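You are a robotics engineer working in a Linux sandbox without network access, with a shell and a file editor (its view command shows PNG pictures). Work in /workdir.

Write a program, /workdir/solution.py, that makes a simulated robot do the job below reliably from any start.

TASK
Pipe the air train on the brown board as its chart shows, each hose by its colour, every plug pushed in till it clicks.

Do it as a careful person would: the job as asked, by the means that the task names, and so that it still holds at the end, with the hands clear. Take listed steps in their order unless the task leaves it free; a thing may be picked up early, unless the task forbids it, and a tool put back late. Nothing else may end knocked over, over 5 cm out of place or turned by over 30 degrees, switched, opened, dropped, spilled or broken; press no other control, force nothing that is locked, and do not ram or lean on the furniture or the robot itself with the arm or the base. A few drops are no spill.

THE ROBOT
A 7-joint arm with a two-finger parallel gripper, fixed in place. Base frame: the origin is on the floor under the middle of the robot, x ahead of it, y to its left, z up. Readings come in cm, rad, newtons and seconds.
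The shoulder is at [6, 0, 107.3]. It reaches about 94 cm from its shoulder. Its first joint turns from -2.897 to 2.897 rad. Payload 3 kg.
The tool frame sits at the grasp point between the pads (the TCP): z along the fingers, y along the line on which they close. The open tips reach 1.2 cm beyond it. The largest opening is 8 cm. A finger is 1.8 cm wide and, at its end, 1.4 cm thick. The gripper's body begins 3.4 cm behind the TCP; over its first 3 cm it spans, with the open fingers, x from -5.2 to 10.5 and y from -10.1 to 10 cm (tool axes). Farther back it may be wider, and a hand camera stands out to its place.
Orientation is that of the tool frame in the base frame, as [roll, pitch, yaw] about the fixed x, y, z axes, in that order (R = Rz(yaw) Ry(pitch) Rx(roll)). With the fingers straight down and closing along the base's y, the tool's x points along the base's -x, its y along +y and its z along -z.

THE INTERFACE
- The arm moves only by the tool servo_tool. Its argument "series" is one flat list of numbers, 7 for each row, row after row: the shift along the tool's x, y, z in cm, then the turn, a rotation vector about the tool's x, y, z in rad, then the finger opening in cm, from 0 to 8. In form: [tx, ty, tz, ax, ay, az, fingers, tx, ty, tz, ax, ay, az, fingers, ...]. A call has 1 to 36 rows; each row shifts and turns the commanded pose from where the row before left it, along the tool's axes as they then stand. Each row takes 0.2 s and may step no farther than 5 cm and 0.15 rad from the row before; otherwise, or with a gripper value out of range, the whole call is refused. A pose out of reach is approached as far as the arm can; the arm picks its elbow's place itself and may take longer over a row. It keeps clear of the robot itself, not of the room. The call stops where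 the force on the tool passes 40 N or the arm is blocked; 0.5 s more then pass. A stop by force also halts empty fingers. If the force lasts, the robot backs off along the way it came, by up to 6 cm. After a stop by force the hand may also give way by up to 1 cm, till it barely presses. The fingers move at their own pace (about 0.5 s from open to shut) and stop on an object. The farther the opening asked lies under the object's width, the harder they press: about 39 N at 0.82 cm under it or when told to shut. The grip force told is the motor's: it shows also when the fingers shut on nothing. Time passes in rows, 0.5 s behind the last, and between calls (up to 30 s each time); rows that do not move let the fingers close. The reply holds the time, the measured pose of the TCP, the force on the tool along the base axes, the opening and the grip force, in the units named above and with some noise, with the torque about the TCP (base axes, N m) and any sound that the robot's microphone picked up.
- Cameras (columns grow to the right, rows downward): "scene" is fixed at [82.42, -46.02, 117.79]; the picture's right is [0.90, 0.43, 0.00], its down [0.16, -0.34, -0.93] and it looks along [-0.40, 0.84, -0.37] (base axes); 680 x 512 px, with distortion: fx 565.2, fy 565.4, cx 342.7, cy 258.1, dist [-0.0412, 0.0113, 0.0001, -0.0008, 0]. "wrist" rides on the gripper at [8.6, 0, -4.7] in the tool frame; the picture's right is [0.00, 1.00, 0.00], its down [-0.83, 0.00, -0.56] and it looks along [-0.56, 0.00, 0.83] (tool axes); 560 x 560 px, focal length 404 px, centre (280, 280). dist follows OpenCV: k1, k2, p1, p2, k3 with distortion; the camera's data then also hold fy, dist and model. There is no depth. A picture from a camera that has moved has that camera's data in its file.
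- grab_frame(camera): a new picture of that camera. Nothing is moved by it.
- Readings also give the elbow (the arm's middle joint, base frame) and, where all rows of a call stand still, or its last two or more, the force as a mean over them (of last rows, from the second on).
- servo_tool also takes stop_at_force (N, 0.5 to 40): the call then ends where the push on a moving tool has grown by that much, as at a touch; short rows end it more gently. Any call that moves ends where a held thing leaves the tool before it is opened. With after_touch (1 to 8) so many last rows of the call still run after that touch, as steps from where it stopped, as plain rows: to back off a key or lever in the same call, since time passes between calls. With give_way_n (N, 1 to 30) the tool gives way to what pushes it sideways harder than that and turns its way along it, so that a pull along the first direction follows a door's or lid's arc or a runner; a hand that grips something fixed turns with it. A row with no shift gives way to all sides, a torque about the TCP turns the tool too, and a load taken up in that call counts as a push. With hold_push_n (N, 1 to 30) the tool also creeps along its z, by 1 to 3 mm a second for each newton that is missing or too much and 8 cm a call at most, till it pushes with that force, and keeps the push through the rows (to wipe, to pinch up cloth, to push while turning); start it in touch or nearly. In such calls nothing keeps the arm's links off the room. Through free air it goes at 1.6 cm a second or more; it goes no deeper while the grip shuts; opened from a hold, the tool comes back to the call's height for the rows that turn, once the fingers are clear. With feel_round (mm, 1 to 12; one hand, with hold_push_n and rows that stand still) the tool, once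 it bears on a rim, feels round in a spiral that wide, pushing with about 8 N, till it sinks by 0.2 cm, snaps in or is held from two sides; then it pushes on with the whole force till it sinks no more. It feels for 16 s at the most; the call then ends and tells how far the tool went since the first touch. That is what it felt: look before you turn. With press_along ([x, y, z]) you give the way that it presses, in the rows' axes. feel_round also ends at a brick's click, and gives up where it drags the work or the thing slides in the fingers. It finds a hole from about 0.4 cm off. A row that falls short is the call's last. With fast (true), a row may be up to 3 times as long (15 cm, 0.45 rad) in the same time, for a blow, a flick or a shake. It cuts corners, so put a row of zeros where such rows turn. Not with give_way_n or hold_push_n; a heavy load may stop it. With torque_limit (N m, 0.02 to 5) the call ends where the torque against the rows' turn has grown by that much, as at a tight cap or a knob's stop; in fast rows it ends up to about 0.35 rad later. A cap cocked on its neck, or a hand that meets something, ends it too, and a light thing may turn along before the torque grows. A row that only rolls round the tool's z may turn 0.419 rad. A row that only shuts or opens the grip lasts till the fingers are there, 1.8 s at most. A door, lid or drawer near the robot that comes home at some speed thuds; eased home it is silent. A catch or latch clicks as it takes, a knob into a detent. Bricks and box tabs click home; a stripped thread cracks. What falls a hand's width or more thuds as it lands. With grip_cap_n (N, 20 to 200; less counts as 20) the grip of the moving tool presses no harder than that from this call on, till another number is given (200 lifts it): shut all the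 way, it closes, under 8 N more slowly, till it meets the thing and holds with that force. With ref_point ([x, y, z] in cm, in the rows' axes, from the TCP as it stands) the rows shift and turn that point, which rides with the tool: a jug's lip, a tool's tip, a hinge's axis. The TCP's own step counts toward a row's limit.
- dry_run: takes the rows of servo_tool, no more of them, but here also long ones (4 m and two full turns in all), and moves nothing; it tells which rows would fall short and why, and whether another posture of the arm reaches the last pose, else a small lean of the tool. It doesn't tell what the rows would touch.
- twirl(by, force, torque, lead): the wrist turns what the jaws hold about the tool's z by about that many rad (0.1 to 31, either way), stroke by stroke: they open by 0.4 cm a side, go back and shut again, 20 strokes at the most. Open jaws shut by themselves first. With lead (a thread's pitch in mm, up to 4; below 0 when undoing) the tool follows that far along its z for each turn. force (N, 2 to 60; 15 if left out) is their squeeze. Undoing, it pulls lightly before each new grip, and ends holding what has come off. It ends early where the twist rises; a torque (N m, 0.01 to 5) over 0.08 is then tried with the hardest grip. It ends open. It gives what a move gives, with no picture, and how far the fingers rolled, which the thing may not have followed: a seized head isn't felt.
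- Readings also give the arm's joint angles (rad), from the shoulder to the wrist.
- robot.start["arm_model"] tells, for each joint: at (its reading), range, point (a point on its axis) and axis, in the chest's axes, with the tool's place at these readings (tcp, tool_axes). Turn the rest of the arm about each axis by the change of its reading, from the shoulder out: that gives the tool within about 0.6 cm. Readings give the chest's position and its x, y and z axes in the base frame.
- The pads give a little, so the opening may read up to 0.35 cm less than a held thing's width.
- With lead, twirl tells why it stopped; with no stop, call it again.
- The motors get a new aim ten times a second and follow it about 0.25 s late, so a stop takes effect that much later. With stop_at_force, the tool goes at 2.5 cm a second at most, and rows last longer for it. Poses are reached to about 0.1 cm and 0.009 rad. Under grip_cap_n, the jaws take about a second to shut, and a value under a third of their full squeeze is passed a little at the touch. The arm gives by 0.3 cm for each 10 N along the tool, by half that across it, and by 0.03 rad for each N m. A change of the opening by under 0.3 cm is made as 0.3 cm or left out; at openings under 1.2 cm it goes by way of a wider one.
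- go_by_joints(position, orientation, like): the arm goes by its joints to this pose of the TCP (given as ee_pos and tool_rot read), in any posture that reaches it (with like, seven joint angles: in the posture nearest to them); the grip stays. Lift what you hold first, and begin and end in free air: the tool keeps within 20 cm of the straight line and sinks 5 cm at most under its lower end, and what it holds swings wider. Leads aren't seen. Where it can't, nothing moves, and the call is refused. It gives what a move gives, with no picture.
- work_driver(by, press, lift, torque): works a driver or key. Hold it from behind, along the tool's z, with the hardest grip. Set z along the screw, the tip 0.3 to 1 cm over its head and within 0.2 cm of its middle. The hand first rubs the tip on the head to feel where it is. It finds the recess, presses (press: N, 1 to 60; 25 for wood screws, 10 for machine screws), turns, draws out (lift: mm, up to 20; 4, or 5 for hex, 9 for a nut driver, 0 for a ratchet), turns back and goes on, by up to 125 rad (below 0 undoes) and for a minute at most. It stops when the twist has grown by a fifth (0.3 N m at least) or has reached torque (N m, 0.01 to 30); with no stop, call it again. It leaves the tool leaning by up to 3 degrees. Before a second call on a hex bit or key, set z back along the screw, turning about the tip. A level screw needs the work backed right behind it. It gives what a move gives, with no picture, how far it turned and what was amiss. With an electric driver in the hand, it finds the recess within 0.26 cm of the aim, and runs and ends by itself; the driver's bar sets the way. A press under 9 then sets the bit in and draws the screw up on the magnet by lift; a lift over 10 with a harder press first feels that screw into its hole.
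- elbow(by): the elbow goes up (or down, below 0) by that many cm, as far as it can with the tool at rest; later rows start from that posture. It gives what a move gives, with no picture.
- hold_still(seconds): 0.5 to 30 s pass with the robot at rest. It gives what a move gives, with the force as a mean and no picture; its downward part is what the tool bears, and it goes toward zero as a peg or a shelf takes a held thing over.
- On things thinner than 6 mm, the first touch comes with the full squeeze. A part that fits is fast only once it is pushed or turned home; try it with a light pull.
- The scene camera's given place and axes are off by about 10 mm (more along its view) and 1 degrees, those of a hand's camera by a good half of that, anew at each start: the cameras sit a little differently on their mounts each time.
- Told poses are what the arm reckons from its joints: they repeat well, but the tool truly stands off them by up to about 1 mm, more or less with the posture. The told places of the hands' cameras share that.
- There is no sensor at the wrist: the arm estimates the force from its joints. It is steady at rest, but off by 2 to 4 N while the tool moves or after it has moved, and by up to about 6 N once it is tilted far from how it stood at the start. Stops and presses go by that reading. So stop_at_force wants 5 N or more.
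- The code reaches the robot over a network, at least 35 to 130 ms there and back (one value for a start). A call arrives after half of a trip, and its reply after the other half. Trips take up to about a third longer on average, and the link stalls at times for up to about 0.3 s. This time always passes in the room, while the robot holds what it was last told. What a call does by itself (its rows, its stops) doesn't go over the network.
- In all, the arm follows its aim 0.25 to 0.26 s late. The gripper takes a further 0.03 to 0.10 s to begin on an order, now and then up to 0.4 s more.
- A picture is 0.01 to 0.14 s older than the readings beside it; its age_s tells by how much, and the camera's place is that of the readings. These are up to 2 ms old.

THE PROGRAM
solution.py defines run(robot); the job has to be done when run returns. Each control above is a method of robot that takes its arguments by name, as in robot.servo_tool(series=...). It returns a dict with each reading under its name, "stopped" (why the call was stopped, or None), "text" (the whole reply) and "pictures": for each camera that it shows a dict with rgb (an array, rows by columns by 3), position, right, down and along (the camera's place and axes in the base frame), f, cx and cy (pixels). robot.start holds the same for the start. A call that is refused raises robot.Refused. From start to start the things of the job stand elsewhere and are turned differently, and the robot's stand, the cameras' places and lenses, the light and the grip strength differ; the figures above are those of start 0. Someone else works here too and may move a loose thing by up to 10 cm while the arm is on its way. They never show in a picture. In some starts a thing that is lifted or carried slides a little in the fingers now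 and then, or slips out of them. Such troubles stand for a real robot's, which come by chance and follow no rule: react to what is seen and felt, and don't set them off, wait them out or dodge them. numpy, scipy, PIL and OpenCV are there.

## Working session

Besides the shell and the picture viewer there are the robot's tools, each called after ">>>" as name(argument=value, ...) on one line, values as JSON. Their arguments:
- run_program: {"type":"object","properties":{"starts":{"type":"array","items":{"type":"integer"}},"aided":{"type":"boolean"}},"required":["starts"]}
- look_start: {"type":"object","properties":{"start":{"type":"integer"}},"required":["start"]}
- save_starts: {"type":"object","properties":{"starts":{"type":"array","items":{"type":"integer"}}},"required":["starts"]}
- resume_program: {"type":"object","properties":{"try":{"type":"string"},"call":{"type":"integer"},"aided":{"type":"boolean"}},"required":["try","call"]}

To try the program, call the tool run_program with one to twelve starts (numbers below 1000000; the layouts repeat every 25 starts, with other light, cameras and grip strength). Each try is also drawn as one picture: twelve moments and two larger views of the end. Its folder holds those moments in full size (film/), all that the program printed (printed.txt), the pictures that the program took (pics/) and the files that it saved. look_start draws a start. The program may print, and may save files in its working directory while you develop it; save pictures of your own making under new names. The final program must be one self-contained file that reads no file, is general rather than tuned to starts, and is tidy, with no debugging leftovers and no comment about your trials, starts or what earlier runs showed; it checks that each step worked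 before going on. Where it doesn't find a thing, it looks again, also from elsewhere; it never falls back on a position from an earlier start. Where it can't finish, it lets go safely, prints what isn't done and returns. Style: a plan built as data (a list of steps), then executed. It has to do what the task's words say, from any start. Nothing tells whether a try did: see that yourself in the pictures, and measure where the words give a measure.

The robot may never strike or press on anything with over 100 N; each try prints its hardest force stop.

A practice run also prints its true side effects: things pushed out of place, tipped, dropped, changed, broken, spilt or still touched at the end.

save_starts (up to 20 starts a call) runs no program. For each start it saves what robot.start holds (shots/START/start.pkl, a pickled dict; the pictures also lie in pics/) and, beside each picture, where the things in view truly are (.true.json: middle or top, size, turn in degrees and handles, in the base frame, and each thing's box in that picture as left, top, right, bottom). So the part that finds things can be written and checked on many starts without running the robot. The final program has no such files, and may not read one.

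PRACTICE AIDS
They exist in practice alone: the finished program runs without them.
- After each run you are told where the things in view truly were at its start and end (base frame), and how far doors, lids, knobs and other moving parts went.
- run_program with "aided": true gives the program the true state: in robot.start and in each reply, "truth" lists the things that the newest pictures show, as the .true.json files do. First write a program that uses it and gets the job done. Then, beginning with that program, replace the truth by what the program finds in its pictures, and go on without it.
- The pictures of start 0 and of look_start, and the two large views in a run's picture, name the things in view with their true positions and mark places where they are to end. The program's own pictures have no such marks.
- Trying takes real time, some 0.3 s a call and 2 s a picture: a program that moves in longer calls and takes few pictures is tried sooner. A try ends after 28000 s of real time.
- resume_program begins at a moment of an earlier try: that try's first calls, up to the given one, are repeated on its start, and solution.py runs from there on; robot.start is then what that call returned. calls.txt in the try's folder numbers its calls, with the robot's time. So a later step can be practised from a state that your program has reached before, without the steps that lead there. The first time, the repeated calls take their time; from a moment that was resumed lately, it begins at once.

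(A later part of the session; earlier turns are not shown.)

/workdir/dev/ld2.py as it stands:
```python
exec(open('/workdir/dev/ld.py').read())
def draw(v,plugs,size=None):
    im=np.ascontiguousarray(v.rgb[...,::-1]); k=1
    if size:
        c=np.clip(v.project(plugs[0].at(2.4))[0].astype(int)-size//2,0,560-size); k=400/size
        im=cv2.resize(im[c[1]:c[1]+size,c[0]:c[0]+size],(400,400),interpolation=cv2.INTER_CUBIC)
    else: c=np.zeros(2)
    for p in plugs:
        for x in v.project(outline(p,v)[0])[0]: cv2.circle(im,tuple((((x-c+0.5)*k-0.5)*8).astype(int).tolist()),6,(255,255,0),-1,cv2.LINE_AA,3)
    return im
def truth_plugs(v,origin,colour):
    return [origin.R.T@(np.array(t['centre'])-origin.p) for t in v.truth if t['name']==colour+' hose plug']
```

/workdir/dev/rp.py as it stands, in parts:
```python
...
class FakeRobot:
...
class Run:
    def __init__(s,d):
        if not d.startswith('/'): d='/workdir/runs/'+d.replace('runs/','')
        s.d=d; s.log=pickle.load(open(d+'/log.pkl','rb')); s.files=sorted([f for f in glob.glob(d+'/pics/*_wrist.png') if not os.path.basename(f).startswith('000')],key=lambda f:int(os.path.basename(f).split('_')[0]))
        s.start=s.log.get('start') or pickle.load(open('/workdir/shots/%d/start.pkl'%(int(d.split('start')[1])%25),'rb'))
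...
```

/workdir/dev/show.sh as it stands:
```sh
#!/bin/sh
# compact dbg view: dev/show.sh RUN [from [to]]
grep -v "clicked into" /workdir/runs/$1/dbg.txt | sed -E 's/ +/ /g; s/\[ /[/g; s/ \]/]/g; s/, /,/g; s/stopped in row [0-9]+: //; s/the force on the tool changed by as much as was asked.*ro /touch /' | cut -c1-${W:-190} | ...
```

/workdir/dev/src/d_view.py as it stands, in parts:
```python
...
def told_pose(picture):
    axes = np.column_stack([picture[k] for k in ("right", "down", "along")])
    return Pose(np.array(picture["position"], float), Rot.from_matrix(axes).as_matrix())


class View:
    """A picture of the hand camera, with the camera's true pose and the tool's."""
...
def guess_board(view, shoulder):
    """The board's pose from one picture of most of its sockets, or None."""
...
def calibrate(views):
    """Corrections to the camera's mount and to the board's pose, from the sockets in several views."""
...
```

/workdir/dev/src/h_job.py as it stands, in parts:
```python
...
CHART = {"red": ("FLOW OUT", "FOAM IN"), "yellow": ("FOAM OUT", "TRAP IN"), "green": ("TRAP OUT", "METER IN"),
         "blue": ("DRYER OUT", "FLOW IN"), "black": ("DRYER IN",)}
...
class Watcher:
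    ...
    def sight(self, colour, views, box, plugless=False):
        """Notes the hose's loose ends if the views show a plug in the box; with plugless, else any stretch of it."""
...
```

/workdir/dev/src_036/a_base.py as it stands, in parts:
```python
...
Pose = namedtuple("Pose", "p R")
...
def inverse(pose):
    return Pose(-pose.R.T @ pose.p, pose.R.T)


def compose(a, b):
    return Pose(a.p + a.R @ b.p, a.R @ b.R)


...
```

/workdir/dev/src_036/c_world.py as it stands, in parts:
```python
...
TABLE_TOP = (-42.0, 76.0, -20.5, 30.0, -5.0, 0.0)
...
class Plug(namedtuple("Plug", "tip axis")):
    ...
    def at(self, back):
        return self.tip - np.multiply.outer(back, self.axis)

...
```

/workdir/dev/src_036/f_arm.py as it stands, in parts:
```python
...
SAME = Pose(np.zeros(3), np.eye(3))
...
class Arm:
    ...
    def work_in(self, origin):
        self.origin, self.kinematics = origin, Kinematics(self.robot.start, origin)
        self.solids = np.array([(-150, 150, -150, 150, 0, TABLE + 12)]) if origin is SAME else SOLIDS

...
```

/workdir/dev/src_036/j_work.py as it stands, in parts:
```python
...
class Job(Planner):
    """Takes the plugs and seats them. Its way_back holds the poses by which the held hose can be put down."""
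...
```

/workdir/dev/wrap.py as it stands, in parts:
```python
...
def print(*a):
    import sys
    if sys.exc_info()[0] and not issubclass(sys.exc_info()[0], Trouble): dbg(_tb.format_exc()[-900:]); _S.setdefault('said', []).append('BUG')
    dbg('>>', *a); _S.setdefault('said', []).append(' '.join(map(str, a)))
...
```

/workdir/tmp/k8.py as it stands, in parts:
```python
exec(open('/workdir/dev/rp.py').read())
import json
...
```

>>> run_program(starts=[206,209,210,211,212,213,214,215,216,217,218,219], aided=true)

```text
start 206: the program ran to its end; ended at 1406 s after 802 calls; force stops 0; side effects: none; picture: runs/037_start206/film.png
truly, at the start (base frame, cm): blue air hose middle [75.1, 15.5, 74.4]; blue hose plug middle [72.6, 4.6, 74.8], turned -95.0 degrees; blue hose plug middle [68.2, 6.4, 74.8], turned -101.0 degrees; red air hose middle [31.5, 33.8, 74.4]; red hose plug middle [40.8, 26.4, 74.7], turned 34.0 degrees; red hose plug middle [36.6, 23.9, 74.7], turned 32.0 degrees; yellow air hose middle [62.5, 7.6, 74.4]; yellow hose plug middle [53.1, 13.1, 74.7], turned -122.0 degrees; yellow hose plug middle [56.0, 17.1, 74.7], turned 116.0 degrees; green air hose middle [79.1, 7.6, 74.4]; green hose plug middle [80.1, -4.2, 74.7], turned -14.0 degrees; green hose plug middle [75.4, -2.8, 74.7], turned -13.0 degrees; black air hose middle [30.1, 56.8, 76.9]; black hose plug middle [18.0, 52.1, 74.7], turned -56.0 degrees; air train chart middle [58.4, 57.4, 87.3], turned -46.0 degrees
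truly, at the end (base frame, cm): blue air hose middle [48.9, 37.4, 89.7]; blue hose plug middle [42.3, 43.4, 84.6], turned 77.0 degrees; blue hose plug middle [51.0, 34.6, 86.2], turned -95.0 degrees; red air hose middle [53.6, 34.6, 94.9]; red hose plug middle [60.5, 25.2, 86.1], turned 95.0 degrees; red hose plug middle [45.0, 40.7, 84.6], turned 81.0 degrees; yellow air hose middle [57.9, 27.0, 94.8]; yellow hose plug middle [54.5, 31.3, 84.1], turned 30.0 degrees; yellow hose plug middle [63.2, 22.5, 86.1], turned 16.0 degrees; green air hose middle [62.4, 23.9, 94.6]; green hose plug middle [67.9, 17.8, 84.1], turned 135.0 degrees; green hose plug middle [57.2, 28.5, 84.1], turned 86.0 degrees; black air hose middle [41.5, 45.9, 92.6]; black hose plug middle [48.3, 37.3, 86.1], turned 44.0 degrees
pipe the yellow hose: the hand can't bring the yellow hose to a better place | pipe the blue hose: no plug of the blue hose can be grasped | all nine plugs are in

start 209: the program ran to its end; ended at 814 s after 499 calls; force stops 0; side effects: none; picture: runs/037_start209/film.png
truly, at the start (base frame, cm): blue air hose middle [70.8, 9.1, 74.4]; blue hose plug middle [61.9, 1.2, 74.7], turned -66.0 degrees; blue hose plug middle [60.2, 5.7, 74.7], turned -68.0 degrees; red air hose middle [26.1, 36.3, 74.4]; red hose plug middle [36.7, 31.0, 74.7], turned 45.0 degrees; red hose plug middle [33.1, 27.7, 74.7], turned 44.0 degrees; yellow air hose middle [47.5, 15.4, 74.4]; yellow hose plug middle [38.1, 22.7, 74.7], turned -146.0 degrees; yellow hose plug middle [42.2, 25.2, 74.7], turned -147.0 degrees; green air hose middle [81.5, 6.6, 74.4]; green hose plug middle [72.8, -1.4, 74.7], turned -66.0 degrees; green hose plug middle [71.0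, 3.1, 74.7], turned -66.0 degrees; black air hose middle [25.2, 60.7, 76.9]; black hose plug middle [11.8, 57.0, 74.7], turned -57.0 degrees; air train chart middle [58.1, 54.1, 87.3], turned -37.0 degrees
truly, at the end (base frame, cm): blue air hose middle [42.9, 43.8, 96.2]; blue hose plug middle [47.5, 38.2, 86.2], turned 94.0 degrees; blue hose plug middle [38.8, 46.9, 84.6], turned 91.0 degrees; red air hose middle [50.3, 38.0, 94.9]; red hose plug middle [57.0, 28.7, 86.2], turned 96.0 degrees; red hose plug middle [41.5, 44.2, 84.6], turned 78.0 degrees; yellow air hose middle [54.8, 31.5, 95.9]; yellow hose plug middle [59.7, 26.1, 86.1], turned 94.0 degrees; yellow hose plug middle [51.0, 34.8, 84.2], turned 95.0 degrees; green air hose middle [58.8, 27.3, 94.3]; green hose plug middle [64.4, 21.3, 84.1], turned 96.0 degrees; green hose plug middle [53.6, 32.1, 84.1], turned 77.0 degrees; black air hose middle [37.0, 49.0, 92.9]; black hose plug middle [44.8, 40.9, 86.1], turned 45.0 degrees
all nine plugs are in

start 210: the program ran to its end; ended at 1125 s after 646 calls; force stops 0; side effects: none; picture: runs/037_start210/film.png
truly, at the start (base frame, cm): blue air hose middle [69.2, 18.7, 74.4]; blue hose plug middle [61.9, 9.4, 74.7], turned -57.0 degrees; blue hose plug middle [59.4, 13.6, 74.8], turned -158.0 degrees; red air hose middle [21.3, 40.1, 74.4]; red hose plug middle [31.3, 33.8, 74.7], turned 40.0 degrees; red hose plug middle [27.4, 30.8, 74.7], turned 39.0 degrees; yellow air hose middle [51.2, 14.7, 74.4]; yellow hose plug middle [40.7, 17.6, 74.7], turned -108.0 degrees; yellow hose plug middle [42.5, 22.2, 74.7], turned -149.0 degrees; green air hose middle [66.5, 7.6, 74.4]; green hose plug middle [61.5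, -3.2, 74.7], turned -44.0 degrees; green hose plug middle [58.1, 0.3, 74.7], turned -45.0 degrees; black hose plug middle [4.9, 57.9, 74.7], turned -66.0 degrees
truly, at the end (base frame, cm): blue air hose middle [35.4, 43.4, 96.3]; blue hose plug middle [40.4, 38.2, 86.2], turned 95.0 degrees; blue hose plug middle [31.7, 46.9, 84.6], turned 85.0 degrees; red air hose middle [43.3, 37.1, 94.6]; red hose plug middle [34.4, 44.2, 84.6], turned 8.0 degrees; red hose plug middle [49.9, 28.8, 86.2], turned -32.0 degrees; yellow air hose middle [48.2, 31.7, 94.8]; yellow hose plug middle [43.9, 34.8, 84.2], turned 56.0 degrees; yellow hose plug middle [52.6, 26.1, 86.1], turned 45.0 degrees; green air hose middle [51.7, 27.1, 94.2]; green hose plug middle [57.3, 21.3, 84.1], turned 95.0 degrees; green hose plug middle [46.6, 32.0, 84.2], turned 78.0 degrees; black air hose middle [29.8, 48.9, 92.9]; black hose plug middle [37.7, 40.9, 86.1], turned 46.0 degrees
all nine plugs are in

start 211: the program did not end by itself; ended at 69 s after 61 calls; force stops 0; side effects: none; picture: runs/037_start211/film.png
truly, at the start (base frame, cm): blue air hose middle [67.1, 16.5, 74.4]; blue hose plug middle [59.6, 7.3, 74.7], turned -57.0 degrees; blue hose plug middle [57.2, 11.5, 74.7], turned -59.0 degrees; red air hose middle [20.2, 43.7, 74.4]; red hose plug middle [29.8, 36.8, 74.7], turned 36.0 degrees; red hose plug middle [25.7, 34.1, 74.7], turned 35.0 degrees; yellow air hose middle [44.2, 21.6, 74.4]; yellow hose plug middle [33.3, 25.5, 74.7], turned -125.0 degrees; yellow hose plug middle [36.2, 29.5, 74.7], turned -131.0 degrees; green air hose middle [81.5, 16.2, 74.4]; green hose plug middle [74.2, 6.9, 74.7], turned -56.0 degrees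; green hose plug middle [71.7, 11.0, 74.7], turned -57.0 degrees; black air hose middle [18.0, 62.4, 77.0]; black hose plug middle [4.1, 61.9, 74.7], turned -52.0 degrees; air train chart middle [59.6, 53.0, 87.3], turned -61.0 degrees
truly, at the end (base frame, cm): blue air hose middle [67.1, 16.5, 74.4]; blue hose plug middle [59.6, 7.3, 74.7], turned -57.0 degrees; blue hose plug middle [57.2, 11.5, 74.7], turned -59.0 degrees; red air hose middle [20.2, 43.7, 74.4]; red hose plug middle [29.8, 36.8, 74.7], turned 36.0 degrees; red hose plug middle [25.7, 34.1, 74.7], turned 35.0 degrees; yellow air hose middle [44.2, 21.6, 74.4]; yellow hose plug middle [33.3, 25.5, 74.7], turned -125.0 degrees; yellow hose plug middle [36.2, 29.5, 74.7], turned -131.0 degrees; green air hose middle [81.5, 16.2, 74.4]; green hose plug middle [74.2, 6.9, 74.7], turned -56.0 degrees; green hose plug middle [71.7, 11.0, 74.7], turned -57.0 degrees; black air hose middle [18.0, 62.4, 77.0]; black hose plug middle [4.1, 61.9, 74.7], turned -52.0 degrees

start 212: the program ran to its end; ended at 1012 s after 607 calls; force stops 0; side effects: none; picture: runs/037_start212/film.png
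truly, at the start (base frame, cm): blue air hose middle [79.8, 28.2, 74.6]; blue hose plug middle [80.1, 17.0, 75.5], turned 110.0 degrees; blue hose plug middle [74.0, 19.2, 74.9], turned 51.0 degrees; red air hose middle [35.3, 47.5, 74.4]; red hose plug middle [44.7, 40.3, 74.7], turned 34.0 degrees; red hose plug middle [40.6, 37.7, 74.7], turned 33.0 degrees; yellow air hose middle [64.3, 21.2, 74.4]; yellow hose plug middle [54.1, 27.3, 74.7], turned -140.0 degrees; yellow hose plug middle [57.9, 30.3, 74.7], turned -140.0 degrees; green air hose middle [82.3, 15.8, 74.4]; green hose plug middle [83.2, 4.2, 74.7], turned -12.0 degrees; green hose plug middle [78.2, 5.2, 74.7], turned -24.0 degrees; black air hose middle [33.6, 67.8, 76.9]; black hose plug middle [21.1, 63.9, 74.7], turned -59.0 degrees
truly, at the end (base frame, cm): blue air hose middle [50.7, 50.5, 96.1]; blue hose plug middle [54.6, 45.3, 86.1], turned -15.0 degrees; blue hose plug middle [45.9, 54.0, 84.7], turned -39.0 degrees; red air hose middle [57.3, 44.1, 94.6]; red hose plug middle [48.6, 51.3, 84.7], turned -14.0 degrees; red hose plug middle [64.0, 35.8, 86.2], turned -12.0 degrees; yellow air hose middle [61.9, 38.5, 95.9]; yellow hose plug middle [66.7, 33.1, 86.1], turned 93.0 degrees; yellow hose plug middle [58.0, 41.8, 84.1], turned 96.0 degrees; green air hose middle [67.0, 34.9, 93.8]; green hose plug middle [60.7, 39.1, 84.1], turned -41.0 degrees; green hose plug middle [71.5, 28.4, 84.1], turned 49.0 degrees; black air hose middle [45.4, 56.7, 92.4]; black hose plug middle [51.9, 48.0, 86.1], turned 28.0 degrees
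all nine plugs are in

start 213: the program ran to its end; ended at 847 s after 521 calls; force stops 0; side effects: none; picture: runs/037_start213/film.png
truly, at the start (base frame, cm): blue air hose middle [76.6, -33.8, 74.5]; blue hose plug middle [64.4, -35.0, 74.8], turned -7.0 degrees; blue hose plug middle [66.6, -28.6, 74.7], turned -78.0 degrees; red air hose middle [54.6, 14.9, 74.4]; red hose plug middle [57.4, 3.4, 74.7], turned -4.0 degrees; red hose plug middle [52.6, 4.0, 74.7], turned -5.0 degrees; yellow air hose middle [50.3, -14.5, 74.4]; yellow hose plug middle [47.7, -2.9, 74.7], turned 174.0 degrees; yellow hose plug middle [52.6, -3.6, 74.7], turned 173.0 degrees; green air hose middle [65.2, -35.0, 74.4]; green hose plug middle [55.9, -42.3, 74.7], turned -75.0 degrees; green hose plug middle [54.4, -37.7, 74.7], turned -71.0 degrees; black air hose middle [66.0, 35.2, 76.9]; black hose plug middle [54.2, 43.2, 74.7], turned -109.0 degrees
truly, at the end (base frame, cm): blue air hose middle [66.3, 10.7, 96.2]; blue hose plug middle [65.6, 3.5, 86.1], turned 51.0 degrees; blue hose plug middle [65.6, 15.8, 84.6], turned 44.0 degrees; red air hose middle [66.6, 1.1, 95.1]; red hose plug middle [65.6, -10.0, 86.2], turned -40.0 degrees; red hose plug middle [65.6, 11.9, 84.6], turned -47.0 degrees; yellow air hose middle [65.9, -6.5, 95.9]; yellow hose plug middle [65.6, -13.8, 86.1], turned 49.0 degrees; yellow hose plug middle [65.6, -1.4, 84.2], turned 54.0 degrees; green air hose middle [66.0, -12.5, 94.8]; green hose plug middle [65.6, -20.5, 84.1], turned 48.0 degrees; green hose plug middle [65.6, -5.3, 84.1], turned 46.0 degrees; black air hose middle [65.8, 18.6, 92.9]; black hose plug middle [65.6, 7.3, 86.1], turned 2.0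 degrees
all nine plugs are in

start 214: the program ran to its end; ended at 1113 s after 632 calls; force stops 0; side effects: none; picture: runs/037_start214/film.png
truly, at the start (base frame, cm): blue air hose middle [67.8, 23.3, 74.7]; blue hose plug middle [62.4, 12.7, 74.8], turned 142.0 degrees; blue hose plug middle [58.8, 16.7, 74.8], turned 139.0 degrees; red air hose middle [20.7, 40.4, 74.4]; red hose plug middle [32.0, 36.7, 74.7], turned 54.0 degrees; red hose plug middle [28.9, 32.9, 74.7], turned 53.0 degrees; yellow air hose middle [45.5, 24.3, 74.4]; yellow hose plug middle [34.5, 28.8, 74.7], turned -130.0 degrees; yellow hose plug middle [37.8, 32.3, 74.7], turned -131.0 degrees; green air hose middle [75.9, 27.9, 74.5]; green hose plug middle [77.6, 15.9, 74.7], turned -16.0 degrees; green hose plug middle [70.9, 17.8, 74.8], turned 77.0 degrees; black air hose middle [18.2, 66.6, 76.9]; black hose plug middle [6.4, 60.3, 74.7], turned -53.0 degrees
truly, at the end (base frame, cm): blue air hose middle [35.8, 49.8, 96.3]; blue hose plug middle [31.7, 54.0, 84.6], turned -138.0 degrees; blue hose plug middle [40.4, 45.3, 86.1], turned -69.0 degrees; red air hose middle [42.4, 44.7, 95.1]; red hose plug middle [49.9, 35.8, 86.1], turned 99.0 degrees; red hose plug middle [34.4, 51.3, 84.6], turned 78.0 degrees; yellow air hose middle [46.8, 37.9, 95.7]; yellow hose plug middle [52.6, 33.1, 86.1], turned 133.0 degrees; yellow hose plug middle [43.8, 41.8, 84.1], turned 106.0 degrees; green air hose middle [51.9, 34.5, 94.5]; green hose plug middle [57.3, 28.4, 84.1], turned 137.0 degrees; green hose plug middle [46.6, 39.1, 84.1], turned 131.0 degrees; black air hose middle [29.1, 55.6, 92.9]; black hose plug middle [37.7, 48.0, 86.1],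 turned 49.0 degrees
all nine plugs are in

start 215: the program ran to its end; ended at 834 s after 506 calls; force stops 1, the hardest at 40 N; side effects: none; picture: runs/037_start215/film.png
truly, at the start (base frame, cm): blue air hose middle [77.9, 18.0, 74.4]; blue hose plug middle [69.1, 10.1, 74.7], turned -66.0 degrees; blue hose plug middle [67.3, 14.6, 74.7], turned -68.0 degrees; red air hose middle [28.0, 45.3, 74.4]; red hose plug middle [38.7, 40.1, 74.7], turned 46.0 degrees; red hose plug middle [35.1, 36.8, 74.7], turned 45.0 degrees; yellow air hose middle [57.6, 15.0, 74.4]; yellow hose plug middle [48.7, 22.8, 74.7], turned -149.0 degrees; yellow hose plug middle [52.9, 25.1, 74.7], turned -150.0 degrees; green air hose middle [83.3, 8.0, 74.4]; green hose plug middle [76.7, -1.9, 74.7], turned -52.0 degrees; green hose plug middle [73.8, 2.1, 74.7], turned -53.0 degrees; black air hose middle [27.0, 64.0, 77.0]; black hose plug middle [12.2, 60.6, 74.7], turned -63.0 degrees; air train chart middle [61.1, 58.5, 87.3], turned -51.0 degrees
truly, at the end (base frame, cm): blue air hose middle [45.8, 46.5, 96.3]; blue hose plug middle [51.0, 41.7, 86.1], turned 66.0 degrees; blue hose plug middle [42.3, 50.5, 84.6], turned 85.0 degrees; red air hose middle [53.6, 40.8, 94.6]; red hose plug middle [45.0, 47.8, 84.6], turned -13.0 degrees; red hose plug middle [60.5, 32.3, 86.1], turned -5.0 degrees; yellow air hose middle [58.1, 35.0, 95.9]; yellow hose plug middle [63.2, 29.6, 86.1], turned 95.0 degrees; yellow hose plug middle [54.5, 38.3, 84.1], turned 96.0 degrees; green air hose middle [62.7, 31.1, 94.8]; green hose plug middle [67.9, 24.9, 84.1], turned 97.0 degrees; green hose plug middle [57.2, 35.6, 84.1], turned 88.0 degrees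; black air hose middle [39.6, 52.1, 92.9]; black hose plug middle [48.3, 44.4, 86.1], turned 46.0 degrees
all nine plugs are in

start 216: the program ran to its end; ended at 863 s after 523 calls; force stops 0; side effects: none; picture: runs/037_start216/film.png
truly, at the start (base frame, cm): blue air hose middle [71.4, 12.2, 74.4]; blue hose plug middle [64.2, 2.8, 74.7], turned -55.0 degrees; blue hose plug middle [61.6, 6.9, 74.7], turned -57.0 degrees; red air hose middle [17.9, 36.9, 74.4]; red hose plug middle [29.7, 35.7, 74.7], turned 66.0 degrees; red hose plug middle [27.5, 31.4, 74.7], turned 66.0 degrees; yellow air hose middle [41.5, 19.2, 74.4]; yellow hose plug middle [31.4, 25.4, 74.7], turned -140.0 degrees; yellow hose plug middle [35.3, 28.4, 74.7], turned -140.0 degrees; green air hose middle [78.8, 7.3, 74.4]; green hose plug middle [75.1, -3.9, 74.7], turned -36.0 degrees; green hose plug middle [71.3, -0.9, 74.7], turned -37.0 degrees; black air hose middle [23.8, 58.3, 76.9]; black hose plug middle [11.5, 56.7, 74.7], turned -53.0 degrees
truly, at the end (base frame, cm): blue air hose middle [39.7, 40.1, 96.3]; blue hose plug middle [43.9, 34.6, 86.1], turned 75.0 degrees; blue hose plug middle [35.2, 43.4, 84.6], turned 76.0 degrees; red air hose middle [46.6, 33.8, 94.5]; red hose plug middle [38.0, 40.7, 84.6], turned 18.0 degrees; red hose plug middle [53.4, 25.2, 86.1], turned -5.0 degrees; yellow air hose middle [51.0, 27.9, 95.9]; yellow hose plug middle [56.1, 22.5, 86.1], turned 92.0 degrees; yellow hose plug middle [47.4, 31.2, 84.1], turned 95.0 degrees; green air hose middle [55.6, 24.0, 94.8]; green hose plug middle [60.8, 17.8, 84.1], turned 98.0 degrees; green hose plug middle [50.1, 28.6, 84.1], turned 86.0 degrees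; black air hose middle [34.4, 45.7, 92.6]; black hose plug middle [41.3, 37.4, 86.1], turned 46.0 degrees
all nine plugs are in

start 217: the program ran to its end; ended at 1395 s after 777 calls; force stops 1, the hardest at 40 N; side effects: none; picture: runs/037_start217/film.png
truly, at the start (base frame, cm): blue air hose middle [59.1, 18.6, 74.4]; blue hose plug middle [52.9, 8.5, 74.7], turned -50.0 degrees; blue hose plug middle [50.5, 11.8, 74.7], turned -47.0 degrees; red air hose middle [20.3, 46.2, 74.4]; red hose plug middle [28.2, 37.0, 74.7], turned 5.0 degrees; red hose plug middle [23.4, 36.2, 74.7], turned 10.0 degrees; yellow air hose middle [44.0, 16.3, 74.4]; yellow hose plug middle [34.4, 22.1, 74.7], turned -142.0 degrees; yellow hose plug middle [38.2, 25.1, 74.7], turned -138.0 degrees; green air hose middle [68.7, 13.3, 74.4]; green hose plug middle [67.2, 1.5, 74.7], turned -26.0 degrees; green hose plug middle [62.9, 3.8, 74.7], turned -27.0 degrees; black air hose middle [15.8, 65.5, 76.9]; black hose plug middle [2.5, 64.4, 74.7], turned -56.0 degrees
truly, at the end (base frame, cm): blue air hose middle [31.9, 48.0, 94.7]; blue hose plug middle [36.9, 41.8, 86.1], turned 63.0 degrees; blue hose plug middle [28.2, 50.4, 84.6], turned -49.0 degrees; red air hose middle [38.3, 41.9, 94.9]; red hose plug middle [46.4, 32.3, 86.4], turned 112.0 degrees; red hose plug middle [30.9, 47.8, 84.6], turned 173.0 degrees; yellow air hose middle [44.3, 34.6, 95.6]; yellow hose plug middle [49.0, 29.6, 86.1], turned 94.0 degrees; yellow hose plug middle [40.3, 38.3, 84.1], turned 99.0 degrees; green air hose middle [47.8, 30.3, 94.8]; green hose plug middle [53.8, 24.8, 84.1], turned 95.0 degrees; green hose plug middle [43.0, 35.6, 84.1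], turned 88.0 degrees; black air hose middle [29.3, 52.7, 91.9]; black hose plug middle [34.2, 44.4, 86.1], turned 48.0 degrees
pipe the red hose: the red plug is no longer where it was | pipe the red hose: the red plug is no longer where it was | all nine plugs are in

start 218: the program ran to its end; ended at 927 s after 548 calls; force stops 0; side effects: none; picture: runs/037_start218/film.png
truly, at the start (base frame, cm): blue air hose middle [84.2, 18.1, 74.4]; blue hose plug middle [82.8, 6.5, 74.7], turned -27.0 degrees; blue hose plug middle [78.4, 8.5, 74.7], turned -32.0 degrees; red air hose middle [35.2, 40.5, 74.4]; red hose plug middle [44.9, 33.7, 74.7], turned 37.0 degrees; red hose plug middle [40.9, 31.0, 74.7], turned 36.0 degrees; yellow air hose middle [64.0, 14.2, 74.4]; yellow hose plug middle [52.4, 16.4, 74.7], turned -121.0 degrees; yellow hose plug middle [54.9, 20.6, 74.7], turned -124.0 degrees; green air hose middle [85.7, 2.0, 74.4]; green hose plug middle [74.9, -2.8, 74.7], turned -85.0 degrees; green hose plug middle [74.6, 2.0, 74.7], turned -85.0 degrees; black air hose middle [37.9, 56.9, 76.9]; black hose plug middle [26.4, 52.3, 74.7], turned -54.0 degrees
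truly, at the end (base frame, cm): blue air hose middle [53.8, 40.2, 96.2]; blue hose plug middle [58.1, 34.7, 86.1], turned 94.0 degrees; blue hose plug middle [49.4, 43.4, 84.6], turned 82.0 degrees; red air hose middle [61.5, 34.2, 94.3]; red hose plug middle [52.1, 40.7, 84.6], turned -14.0 degrees; red hose plug middle [67.6, 25.2, 86.2], turned -8.0 degrees; yellow air hose middle [65.6, 28.0, 95.9]; yellow hose plug middle [70.3, 22.5, 86.1], turned 91.0 degrees; yellow hose plug middle [61.6, 31.2, 84.2], turned 103.0 degrees; green air hose middle [69.7, 24.4, 94.3]; green hose plug middle [75.0, 17.8, 84.1], turned 94.0 degrees; green hose plug middle [64.2, 28.5, 84.1], turned 74.0 degrees; black air hose middle [48.5, 45.7, 92.5]; black hose plug middle [55.4, 37.4, 86.1], turned 48.0 degrees
all nine plugs are in

start 219: the program ran to its end; ended at 1986 s after 1160 calls; force stops 0; side effects: none; picture: runs/037_start219/film.png
truly, at the start (base frame, cm): blue air hose middle [65.1, -52.8, 74.4]; blue hose plug middle [56.1, -45.3, 74.7], turned 144.0 degrees; blue hose plug middle [58.2, -44.6, 74.7], turned -136.0 degrees; red air hose middle [55.2, 2.0, 74.4]; red hose plug middle [54.7, -9.9, 74.7], turned -20.0 degrees; red hose plug middle [50.2, -8.0, 74.7], turned -22.0 degrees; yellow air hose middle [55.6, -29.7, 74.4]; yellow hose plug middle [51.9, -18.5, 74.7], turned -180.0 degrees; yellow hose plug middle [56.8, -18.7, 74.7], turned 179.0 degrees; green air hose middle [59.6, -53.5, 75.0]; green hose plug middle [51.3, -61.0, 74.9], turned 51.0 degrees; green hose plug middle [50.2, -58.5, 74.8], turned -128.0 degrees; black air hose middle [67.6, 18.8, 76.9]; black hose plug middle [56.8, 26.1, 74.7], turned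 -109.0 degrees
truly, at the end (base frame, cm): blue air hose middle [66.2, -6.0, 91.0]; blue hose plug middle [65.5, 0.8, 84.6], turned 130.0 degrees; blue hose plug middle [65.6, -11.6, 86.1], turned 2.0 degrees; red air hose middle [68.5, -14.8, 94.3]; red hose plug middle [65.6, -25.0, 86.1], turned -41.0 degrees; red hose plug middle [65.7, -3.0, 84.7], turned -45.0 degrees; yellow air hose middle [66.2, -21.4, 95.9]; yellow hose plug middle [65.6, -28.8, 86.1], turned 47.0 degrees; yellow hose plug middle [65.6, -16.4, 84.1], turned 53.0 degrees; green air hose middle [67.4, -27.0, 94.1]; green hose plug middle [65.6, -35.4, 84.1], turned 109.0 degrees; green hose plug middle [65.6, -20.2, 84.1], turned 123.0 degrees; black air hose middle [68.1, 2.6, 91.9]; black hose plug middle [65.6, -7.7, 86.1], turned 4.0 degrees
pipe the blue hose: its second plug stays out of the hand's reach | all nine plugs are in
```

```bash
cd /workdir; ls runs/037_start211 runs/037_start211/pics | tr '\n' ' '; echo; cat runs/037_start211/printed.txt; tail -5 runs/037_start211/calls.txt; cat runs/037_start211/dbg.txt | tail; cat dev/wrap.py
```

```text
runs/037_start211: calls.txt dbg.txt film film.png pics printed.txt solution.py  runs/037_start211/pics: 000_scene.json 000_scene.png 000_wrist.json 000_wrist.png 003_wrist.json 003_wrist.png 007_wrist.json 007_wrist.png 010_wrist.json 010_wrist.png 017_wrist.json 017_wrist.png 021_wrist.json 021_wrist.png 028_wrist.json 028_wrist.png 031_wrist.json 031_wrist.png 035_wrist.json 035_wrist.png 038_wrist.json 038_wrist.png 042_wrist.json 042_wrist.png 045_wrist.json 045_wrist.png 050_wrist.json 050_wrist.png 054_wrist.json 054_wrist.png 058_wrist.json 058_wrist.png 065_wrist.json 065_wrist.png 068_wrist.json 068_wrist.png 072_wrist.json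 072_wrist.png 
57 66.2 s hold_still
58 66.3 s grab_frame
59 68.0 s go_by_joints
60 69.1 s hold_still
61 69.2 s grab_frame
[  35 #33 v9] board [31.57 47.01 74.05] shoulder [ 15.09 -51.34  33.26] mount [-0.09  0.36 -0.02]


# ======== development wrapper (not part of the final program)
import pickle as _pk, time as _tm, traceback as _tb, builtins as _bi
np.set_printoptions(precision=2, suppress=True, linewidth=200)
_LOG = {'views': [], 'events': [], 'joints': []}
_OUT = open('dbg.txt', 'w')
_S = {}
def dbg(*a):
    _bi.print('[%4.0f #%d v%d]' % (_S['arm'].reading['clock'] if 'arm' in _S else 0, _S.get('n', 0), len(_LOG['views'])), *a, file=_OUT); _OUT.flush()
def print(*a):
    import sys
    if sys.exc_info()[0] and not issubclass(sys.exc_info()[0], Trouble): dbg(_tb.format_exc()[-900:]); _S.setdefault('said', []).append('BUG')
    dbg('>>', *a); _S.setdefault('said', []).append(' '.join(map(str, a)))
class _Spy:
    def __init__(s, r): s._r = r; s.start = r.start; s.Refused = r.Refused
    def __getattr__(s, name):
        f = getattr(s._r, name)
        def g(**kw):
            q0 = _S.get('q')
            try: rep = f(**kw)
            except s.Refused as e:
                _LOG['joints'].append((q0, kw, None)); dbg('   refused', np.array(q0 or 0), np.array(kw.get('like', 0))); raise
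            _S['n'] = _S.get('n', 0) + 1; _S['q'] = rep.get('joint angles', q0)
            if name == 'go_by_joints':
                _LOG['joints'].append((q0, kw, _S['q']))
                if np.abs(np.array(_S['q']) - kw['like']).max() > 0.3: dbg('   other posture', np.array(kw['like']), np.array(_S['q']))
            if rep.get('truth'): _S['truth'] = rep['truth']
            h = [l for l in rep['text'].split('\n') if l.startswith('heard')]
            st = rep.get('stopped') or ''
            if (h and h != ['heard: snap']) or (st and 'sank and bears' not in st and not ('as much as was asked' in st and _S.get('ins'))): dbg('   !', name, h, st[:110], rep.get('force'), 'w', rep.get('opening'))
            return rep
        return g
def _wrap(cls, name, after, before=None):
    f = getattr(cls, name)
    def g(self, *a, **k):
        if before: before(self, a)
        t = _tm.process_time(); r = f(self, *a, **k); after(self, r, a, _tm.process_time() - t); return r
    setattr(cls, name, g)
def _tr(colour):
    o = _S['arm'].origin
    return [(o.R.T @ (np.array(t['centre']) - o.p)).round(1).tolist() for t in _S.get('truth', []) if t['name'] == colour + ' hose plug']
def _state(job): return dict(seated=set(job.seated), ends={c: [(e.plug and tuple(e.plug), e.line) for e in es] for c, es in job.ends.items()}, hanging=dict(job.hanging), arches=dict(job.arm.arches), under=set(job.under), awkward2={c: list(x) for c, x in job.awkward.items()}, tried={c: list(x) for c, x in job.tried.items()}, origin=tuple(job.arm.origin), mount=tuple(job.arm.mount), offsets=[tuple(x) for x in job.arm.camera_offsets[-5:]], n=_S.get('n'), v=len(_LOG['views']), q=job.arm.joints, opening=job.arm.opening, reading={k: job.arm.reading[k] for k in ('ee_pos', 'tool_rot', 'joint angles', 'opening')})
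def _v(s, v, a, t):
    _S['arm'] = s; v.index = len(_LOG['views']); _LOG['views'].append(dict(camera=tuple(v.camera), tool=tuple(v.tool), opening=v.opening, origin=tuple(s.origin), truth=_S.get('truth'), f=v.focal))
_wrap(Arm, 'view', _v)
_wrap(Job, 'measure_board', lambda s, r, a, t: dbg('board', s.arm.origin.p, 'shoulder', s.arm.kinematics.shoulder, 'mount', s.arm.mount.p))
def _e(e): return (e.plug and (e.plug.at(2.4).round(1).tolist(), e.plug.axis.round(2).tolist()), len(e.line), e.plug and abs(e.plug.axis[2]) < 0.5 and e.hang[::2].round(1).tolist())
def _sg(s, r, a, t): _LOG['events'].append(('sight', a[0], [v.index for v in a[1]], a[2], _state(s)))
_wrap(Job, 'sight', _sg)
def _lo(s, r, a, t):
    _LOG['events'].append(('located', a[0], [v.index for v in r], _state(s)))
    es = s.ends[a[0]]; tr = _tr(a[0])
    err = [round(float(min([np.linalg.norm(e.plug.at(2.4) - x) for x in tr], default=-1)), 1) for e in es if e.plug]
    dbg('located', a[0], [v.index for v in r], *map(_e, es), 'err', err, *(['truth', tr] if len(err) < len(s.free_sockets(a[0])) or max(err) > 0.35 else []))
_wrap(Job, 'locate', _lo, lambda s, a: _LOG['events'].append(('locate', a[0], _state(s))))
_wrap(Job, 'find_hoses', lambda s, r, a, t: dbg('survey', {c: [(bool(e.plug), len(e.line)) for e in es] for c, es in s.ends.items()}, s.under))
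def _pk_(s, r, a, t):
    if not r and t > 8: dbg(' no pick %.0fs' % t)
    if r: dbg(' pick', r.plug.at(2.4), 'way', r.grasp.way, 'skew', r.skew, 'slant %.0f' % np.degrees(np.arcsin(skewed(r.plug, r.grasp.way, r.skew).axis @ r.grasp.pose.R[:, 2])), r.grasp.opening, 'room %.1f' % r.grasp.room(s.obstacles()), 'hose %.2f' % min(r.grasp.hose_room(e.line[:12]) for e in s.ends[a[0]]), r.socket, '%.0f' % np.degrees(r.yaw), r.hang if r.hang is not None else '', '%.0fs' % t)
_wrap(Job, 'choose_pick', _pk_)
_wrap(Job, 'choose_reseat', lambda s, r, a, t: dbg(' RESEAT', s.awkward[a[0]][-1], r and (r.out_of, r.grasp.way, r.hang, r.socket, '%.0f' % np.degrees(r.yaw), hanging_place(r.socket, r.yaw, r.hang)), '%.0fs' % t))
_wrap(Job, 'choose_move', lambda s, r, a, t: dbg(' MOVE arc', r[0].arc, r[0].point, 'z', r[1].pose.R[:, 2], 'by', r[3][-1].p - r[1].pose.p, 'turn %.0f' % np.degrees(Rot.from_matrix(r[3][-1].R @ r[1].pose.R.T).as_rotvec()[2]), 'top %.0f' % max(x.p[2] for x in r[3]), '%.0fs' % t))
_fh = fit_held
def fit_held(v, e):
    r = _fh(v, e); _S['fit'] = (r[0].moved(inverse(v.tool)), r[1]); return r
def _ih(s, r, a, t):
    _LOG['events'].append(('held', a[0], len(_LOG['views']) - 1, tuple(a[1]), tuple(r)))
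    d = r.tip - a[1].tip; th = lambda p: np.degrees(np.arctan2(p.axis[2], p.axis[0]))
    if (np.linalg.norm(d) > 0.25 or abs(th(r) - th(a[1])) > 1.5 or _S['fit'][1] < 28) and s.arm.pose.p[2] > 11: dbg('   held change', d, 'th %.1f>%.1f (%.1f) sharp %.0f' % (th(a[1]), th(r), th(_S['fit'][0]), _S['fit'][1]), 'w', s.arm.width)
_wrap(Job, 'in_hand', _ih)
def _tk(s, r, a, t): _S['ins'] = (r, a[1].socket, a[1].yaw); _S['tips'] = []
_wrap(Job, 'take', _tk)
def _sv(s, r, a, t):
    if _S.get('ins') and s.opening == 0:
        held = Plug(*[e for e in _LOG['events'] if e[0] == 'held'][-1][4]); p = held.moved(s.pose); x = p.tip - SOCKETS[_S['ins'][1]]
        if x[2] < 0.15: _S['tips'].append(x)
    elif s.opening and _S.get('ins'):
        r = _S['ins']; T = _S['tips']; _S['ins'] = None
        dbg('  into', r[1], 'depths', np.array([-x[2] for x in T]), 'off', T and np.array([T[-1] @ heading(r[2] - np.pi / 2), T[-1] @ heading(r[2])]))
_wrap(Arm, 'servo', _sv)
def _st(s, r, a, t):
    if r is not True and r is not np.True_ and (r is not None or len(s.seated) == 9): dbg('   stands?', a[0], a[1], r, [v.index for v in a[2]])
_wrap(Job, 'stands', _st)
_run = run
def run(robot):
    _LOG['start'] = {k: v for k, v in robot.start.items() if k not in ('pictures', 'truth')}
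    try: _run(_Spy(robot))
    except Exception: dbg(_tb.format_exc()); _S.setdefault('said', []).append('CRASH ' + _tb.format_exc()[-300:])
    _pk.dump(_LOG, open('log.pkl', 'wb'))
    _bi.print(' | '.join(x for x in _S.get('said', []) if 'clicked into' not in x)[-300:])
```

```bash
cd /workdir && W=220 dev/show.sh 037_start217 | grep -v refused | grep -v '^ ' | head -90
```

```text
[40 #35 v9] board [28.26 50.5 74.13] shoulder [20.01 -51.43 33.18] mount [0.01 0.24 0.41]
[78 #65 v17] survey {'red': [(True,38),(True,38)],'yellow': [(True,38),(True,38)],'green': [(True,38),(True,38)],'blue': [(True,38),(True,38)],'black': [(True,38)]} set()
[102 #75 v20] located red [17,18,19] (([9.6,-9.5,0.6],[0.91,-0.41,-0.04]),38,[-8.1,-8.8]) (([6.8,-13.4,0.7],[0.9,-0.43,-0.03]),38,[1.4,-4.5]) err [0.1,0.1]
[102 #75 v20] MOVE arc -3.3 [10.42 -9.88 0.61] z [-0.55 0.53 -0.64] by [36.05 -5.11 0.49] turn -155 top 35 23s
[145 #101 v21] ! servo_tool [] the force on the tool passed its limit at 40 N (the readings are from after the stop); the c [-2.6,-4.5,3.0] w 1.36
[166 #114 v24] located red [21,22,23] (([47.6,-15.7,0.8],[-0.97,0.26,-0.04]),38,[-8.5,-10.1]) (([50.7,-7.6,0.7],[-0.86,0.52,-0.02]),38,[2.1,-4.1]) err [0.2,0.2]
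[166 #114 v24] pick [47.62 -15.71 0.78] way [0.04 -0.01 -1.] skew 0 slant 45 3.4 room 1.5 hose 0.93 FOAM IN 50 [-8.5 0. -10.12] 1s
[224 #143 v28] into FOAM IN depths [0.22 0.84 1.4] off [-0.04 -0.03]
[252 #159 v31] located red [28,29,30] (([20.2,-5.1,4.5],[0.07,0.07,-0.99]),38,np.False_) err [0.2]
[252 #159 v31] RESEAT [20.23 -5.12 4.53] ('FOAM IN',array([0.5 ,0.87,0.]),array([-2.26,-7.22,-7.57]),'FOAM IN','20',array([25.75,-7.57,4.53])) 3s
[284 #173 v31] ! servo_tool ['heard: pop'] [-0.7,-2.5,0.9] w 1.43
[314 #188 v33] into FOAM IN depths [0.14 0.49 1.41] off [0.02 -0.14]
[332 #201 v35] ! go_by_joints ['heard: thud'] [-2.2,1.2,2.5] w 7.99
[362 #219 v39] ! go_by_joints ['heard: thud'] [0.0,-1.0,-1.1] w 7.99
[450 #266 v51] located red [48,49,50] (([30.9,-15.8,2.8],[-0.44,0.22,-0.87]),38,np.False_) err [0.8] truth [[25.8,-0.1,12.2],[31.2,-16.2,2.2]]
[450 #266 v51] pick [30.86 -15.8 2.76] way [0.28 0.96 0.09] skew 0 slant 45 3.4 room 1.3 hose 1.42 FLOW OUT -10 1s
[467 #272 v52] >> pipe the red hose: the red plug is no longer where it was
[517 #300 v58] located red [55,56,57] (([38.3,-9.8,1.3],[0.34,0.82,-0.46]),38,[8.5,-12.0]) err [1.5] truth [[25.8,-0.1,12.2],[37.4,-10.8,2.0]]
[517 #300 v58] pick [38.29 -9.79 1.34] way [-0.61 -0.18 -0.77] skew 0 slant 45 3.4 room 0.7 hose -0.04 FLOW OUT 0 1s
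[534 #306 v59] >> pipe the red hose: the red plug is no longer where it was
[630 #356 v68] located red [65,66,67] (([30.5,-10.3,2.7],[-0.44,0.26,-0.86]),38,np.False_) err [0.6] truth [[25.8,-0.1,12.3],[30.9,-10.0,2.3]]
[630 #356 v68] pick [30.53 -10.27 2.66] way [0.12 0.97 0.23] skew -8 slant 59 3.4 room 0.6 hose 0.50 FLOW OUT 10 1s
[663 #375 v71] held change [-0.1 -0.43 0.52] th 58.9>53.6 (53.6) sharp 38 w 1.32
[679 #383 v72] into FLOW OUT depths [0.48 1.4] off [0.03 -0.01]
[700 #396 v75] located yellow [72,73,74] (([24.6,-15.5,0.8],[-1.0,-0.09,-0.03]),38,[-4.9,-7.7]) (([24.6,-9.5,0.7],[-1.0,0.01,-0.02]),38,[4.8,-8.0]) err [0.3,0.2]
[700 #396 v75] pick [24.56 -15.47 0.76] way [0.03 0. -1.] skew 0 slant 45 3.4 room 1.3 hose 0.87 FOAM OUT 50 [-4.89 0. -7.72] 1s
[759 #428 v79] into FOAM OUT depths [0.2 0.84 1.43] off [0.03 -0.08]
[784 #443 v82] located yellow [79,80,81] (([26.4,-3.4,5.3],[0.05,0.1,-0.99]),38,np.False_) err [0.1]
[784 #443 v82] pick [26.4 -3.36 5.33] way [-0.01 0.99 0.1] skew 8 slant 45 3.4 room 0.3 hose 0.33 TRAP IN 10 0s
[811 #458 v84] other posture [0.54 -0.01 0.13 2.63 2.63 0.29 -2.74] [0.86 -0.01 -0.2 2.63 2.64 0.28 -2.74]
[819 #462 v85] held change [0.24 -0.07 -0.15] th 45.0>45.0 (42.9) sharp 35 w 1.39
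[840 #472 v86] into TRAP IN depths [0.34 0.98 1.04 1.46] off [0.02 -0.05]
[864 #486 v89] located green [86,87,88] (([62.2,-7.0,0.7],[0.44,-0.9,0.01]),38,[-6.1,-5.9]) (([57.6,-8.4,0.8],[0.44,-0.9,-0.0]),38,[5.8,-6.6]) err [0.2,0.2]
[864 #486 v89] pick [62.24 -6.96 0.72] way [0.01 -0.01 -1.] skew 0 slant 45 3.4 room 1.0 hose 0.38 METER IN 50 [-6.07 0. -5.94] 0s
[923 #514 v93] into METER IN depths [0.2 0.86 1.44] off [0. -0.04]
[955 #530 v96] located green [93,94,95] (([32.0,-4.1,5.3],[0.15,0.19,-0.97]),16,np.False_) err [0.1]
[955 #530 v96] pick [32. -4.1 5.3] way [-0.03 0.98 0.19] skew 8 slant 45 3.4 room 0.4 hose 0.34 TRAP OUT 0 0s
[993 #549 v99] held change [-0.11 -0.08 -0.01] th 45.1>48.0 (49.0) sharp 37 w 1.39
[1010 #557 v100] into TRAP OUT depths [0.5 1.43] off [0.01 -0.04]
[1036 #572 v103] located blue [100,101,102] (([47.3,-12.1,0.7],[0.05,-1.0,-0.01]),38,[-5.9,-5.8]) (([43.2,-11.5,0.7],[0.11,-0.99,-0.01]),38,[5.7,-6.7]) err [0.2,0.2]
[1036 #572 v103] pick [47.28 -12.07 0.72] way [-0. 0.01 -1.] skew -16 slant 35 3.4 room 1.7 hose 1.82 DRYER OUT 20 [-5.92 0. -5.76] 1s
[1086 #599 v107] into DRYER OUT depths [0.34 1.39] off [-0.02 -0.01]
[1136 #627 v113] located blue [110,111,112] (([20.4,-4.3,6.4],[-0.09,-0.27,-0.96]),38,np.False_) err [0.2]
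[1136 #627 v113] pick [20.42 -4.26 6.41] way [-0.03 0.96 -0.27] skew 0 slant 40 3.4 room 0.3 hose 0.82 FLOW IN 0 1s
[1190 #657 v117] into FLOW IN depths [0.19 0.71 0.93 0.99 1.39] off [-0.01 -0.04]
[1214 #672 v120] located black [117,118,119] (([-27.9,-8.3,0.8],[0.05,-1.0,0.01]),38,[8.5,-7.5]) err [0.3]
[1214 #672 v120] pick [-27.93 -8.28 0.81] way [0. -0.01 -1.] skew 0 slant 45 3.4 room 1.2 hose 0.55 DRYER IN 0 1s
[1265 #701 v124] into DRYER IN depths [0.21 0.71 1.39] off [0.03 -0.1]
[1395 #774 v139] >> all nine plugs are in
```

```bash
cd /workdir && cat > tmp/k9.py <<'E'
exec(open('/workdir/dev/rp.py').read())
import json,resource,faulthandler
faulthandler.enable(); faulthandler.dump_traceback_later(200,exit=True)
def load(f):
    j=json.load(open(f.replace('.png','.json'))); j['rgb']=cv2.imread(f)[...,::-1].copy(); return j
d='/workdir/runs/037_start211'
fs=sorted([f for f in glob.glob(d+'/pics/*_wrist.png')],key=lambda f:int(os.path.basename(f).split('_')[0]))[1:]
P=[load(f) for f in fs]
st=pickle.load(open('/workdir/shots/11/start.pkl','rb'))
offset=compose(inverse(told_pose(st['pictures']['wrist'])),Pose(np.array(st['ee_pos']),Rot.from_euler('xyz',st['tool_rot']).as_matrix()))
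def mk(p,origin,mount):
    t=compose(inverse(origin),told_pose(p)); return View(p,compose(t,mount),compose(t,offset),8)
board=guess_board(mk(P[0],SAME,SAME),np.array([6,0,107.3]))
mount,c=calibrate([mk(p,board,SAME) for p in P[1:9]]); board=compose(board,c); print(board.p,mount.p)
views=[mk(p,board,mount) for p in P[9:]]
j=Job(FakeRobot(st)); j.arm.work_in(board)
for colour in CHART:
    t=time.time(); e=j.sight(colour,views,(*TABLE_TOP[:3], 22, 0.3, 2.4),True)
    print(colour,[(x.plug and x.plug.at(2.4),len(x.line)) for x in e],'%.1fs'%(time.time()-t),resource.getrusage(0).ru_maxrss//1024,'MB',flush=True)
E
python tmp/k9.py; free -m; dmesg 2>/dev/null | tail -5; ps aux --sort=-rss | head -8
```

```text
[31.57 47.01 74.05] [-0.09  0.36 -0.02]
red [(array([ 5.83, -8.59,  0.79]), 38), (array([  4.85, -13.32,   0.75]), 38)] 2.5s 293 MB
yellow [(array([ 16.36, -13.98,   0.7 ]), 38), (array([15.57, -9.21,  0.75]), 38)] 2.4s 328 MB
green [(array([58.43,  1.87,  0.76]), 38), (array([53.7 ,  2.95,  0.77]), 38)] 2.3s 360 MB
blue [(array([43.15, -7.02,  0.78]), 38), (array([47.85, -8.25,  0.78]), 38)] 1.5s 391 MB
black [(array([-30.06,  -8.91,   0.7 ]), 38)] 2.2s 423 MB
               total        used        free      shared  buff/cache   available
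Mem:            3984         350        3420          13         454        3633
Swap:              0           0           0
USER       PID %CPU %MEM    VSZ   RSS TTY      STAT START   TIME COMMAND
root         1  0.5  0.3  68352 15224 ?        S<Ll 01:54   4:12 /process_api --firecracker-init --addr 0.0.0.0:2024 --max-ws-buffer-size 32768 --block-local-connections --log-vsock-port 5002 --control-vsock-port 5001 --listen-vsock-port 2024 --tcp-readiness-only --auth-required
agent    23980  0.0  0.1   7112  4208 ?        R    15:09   0:00 ps aux --sort=-rss
agent      445  0.0  0.0   6332  3860 ?        Ss   01:54   0:00 bash /dev/fd/3
agent    23968  0.0  0.0   6332  3596 ?        S    15:08   0:00 bash /dev/fd/3
agent    23981  0.0  0.0   7696  3280 ?        S    15:09   0:00 head -8
agent    23969  0.0  0.0   6072  3172 ?        S    15:08   0:00 bash /dev/fd/3
```

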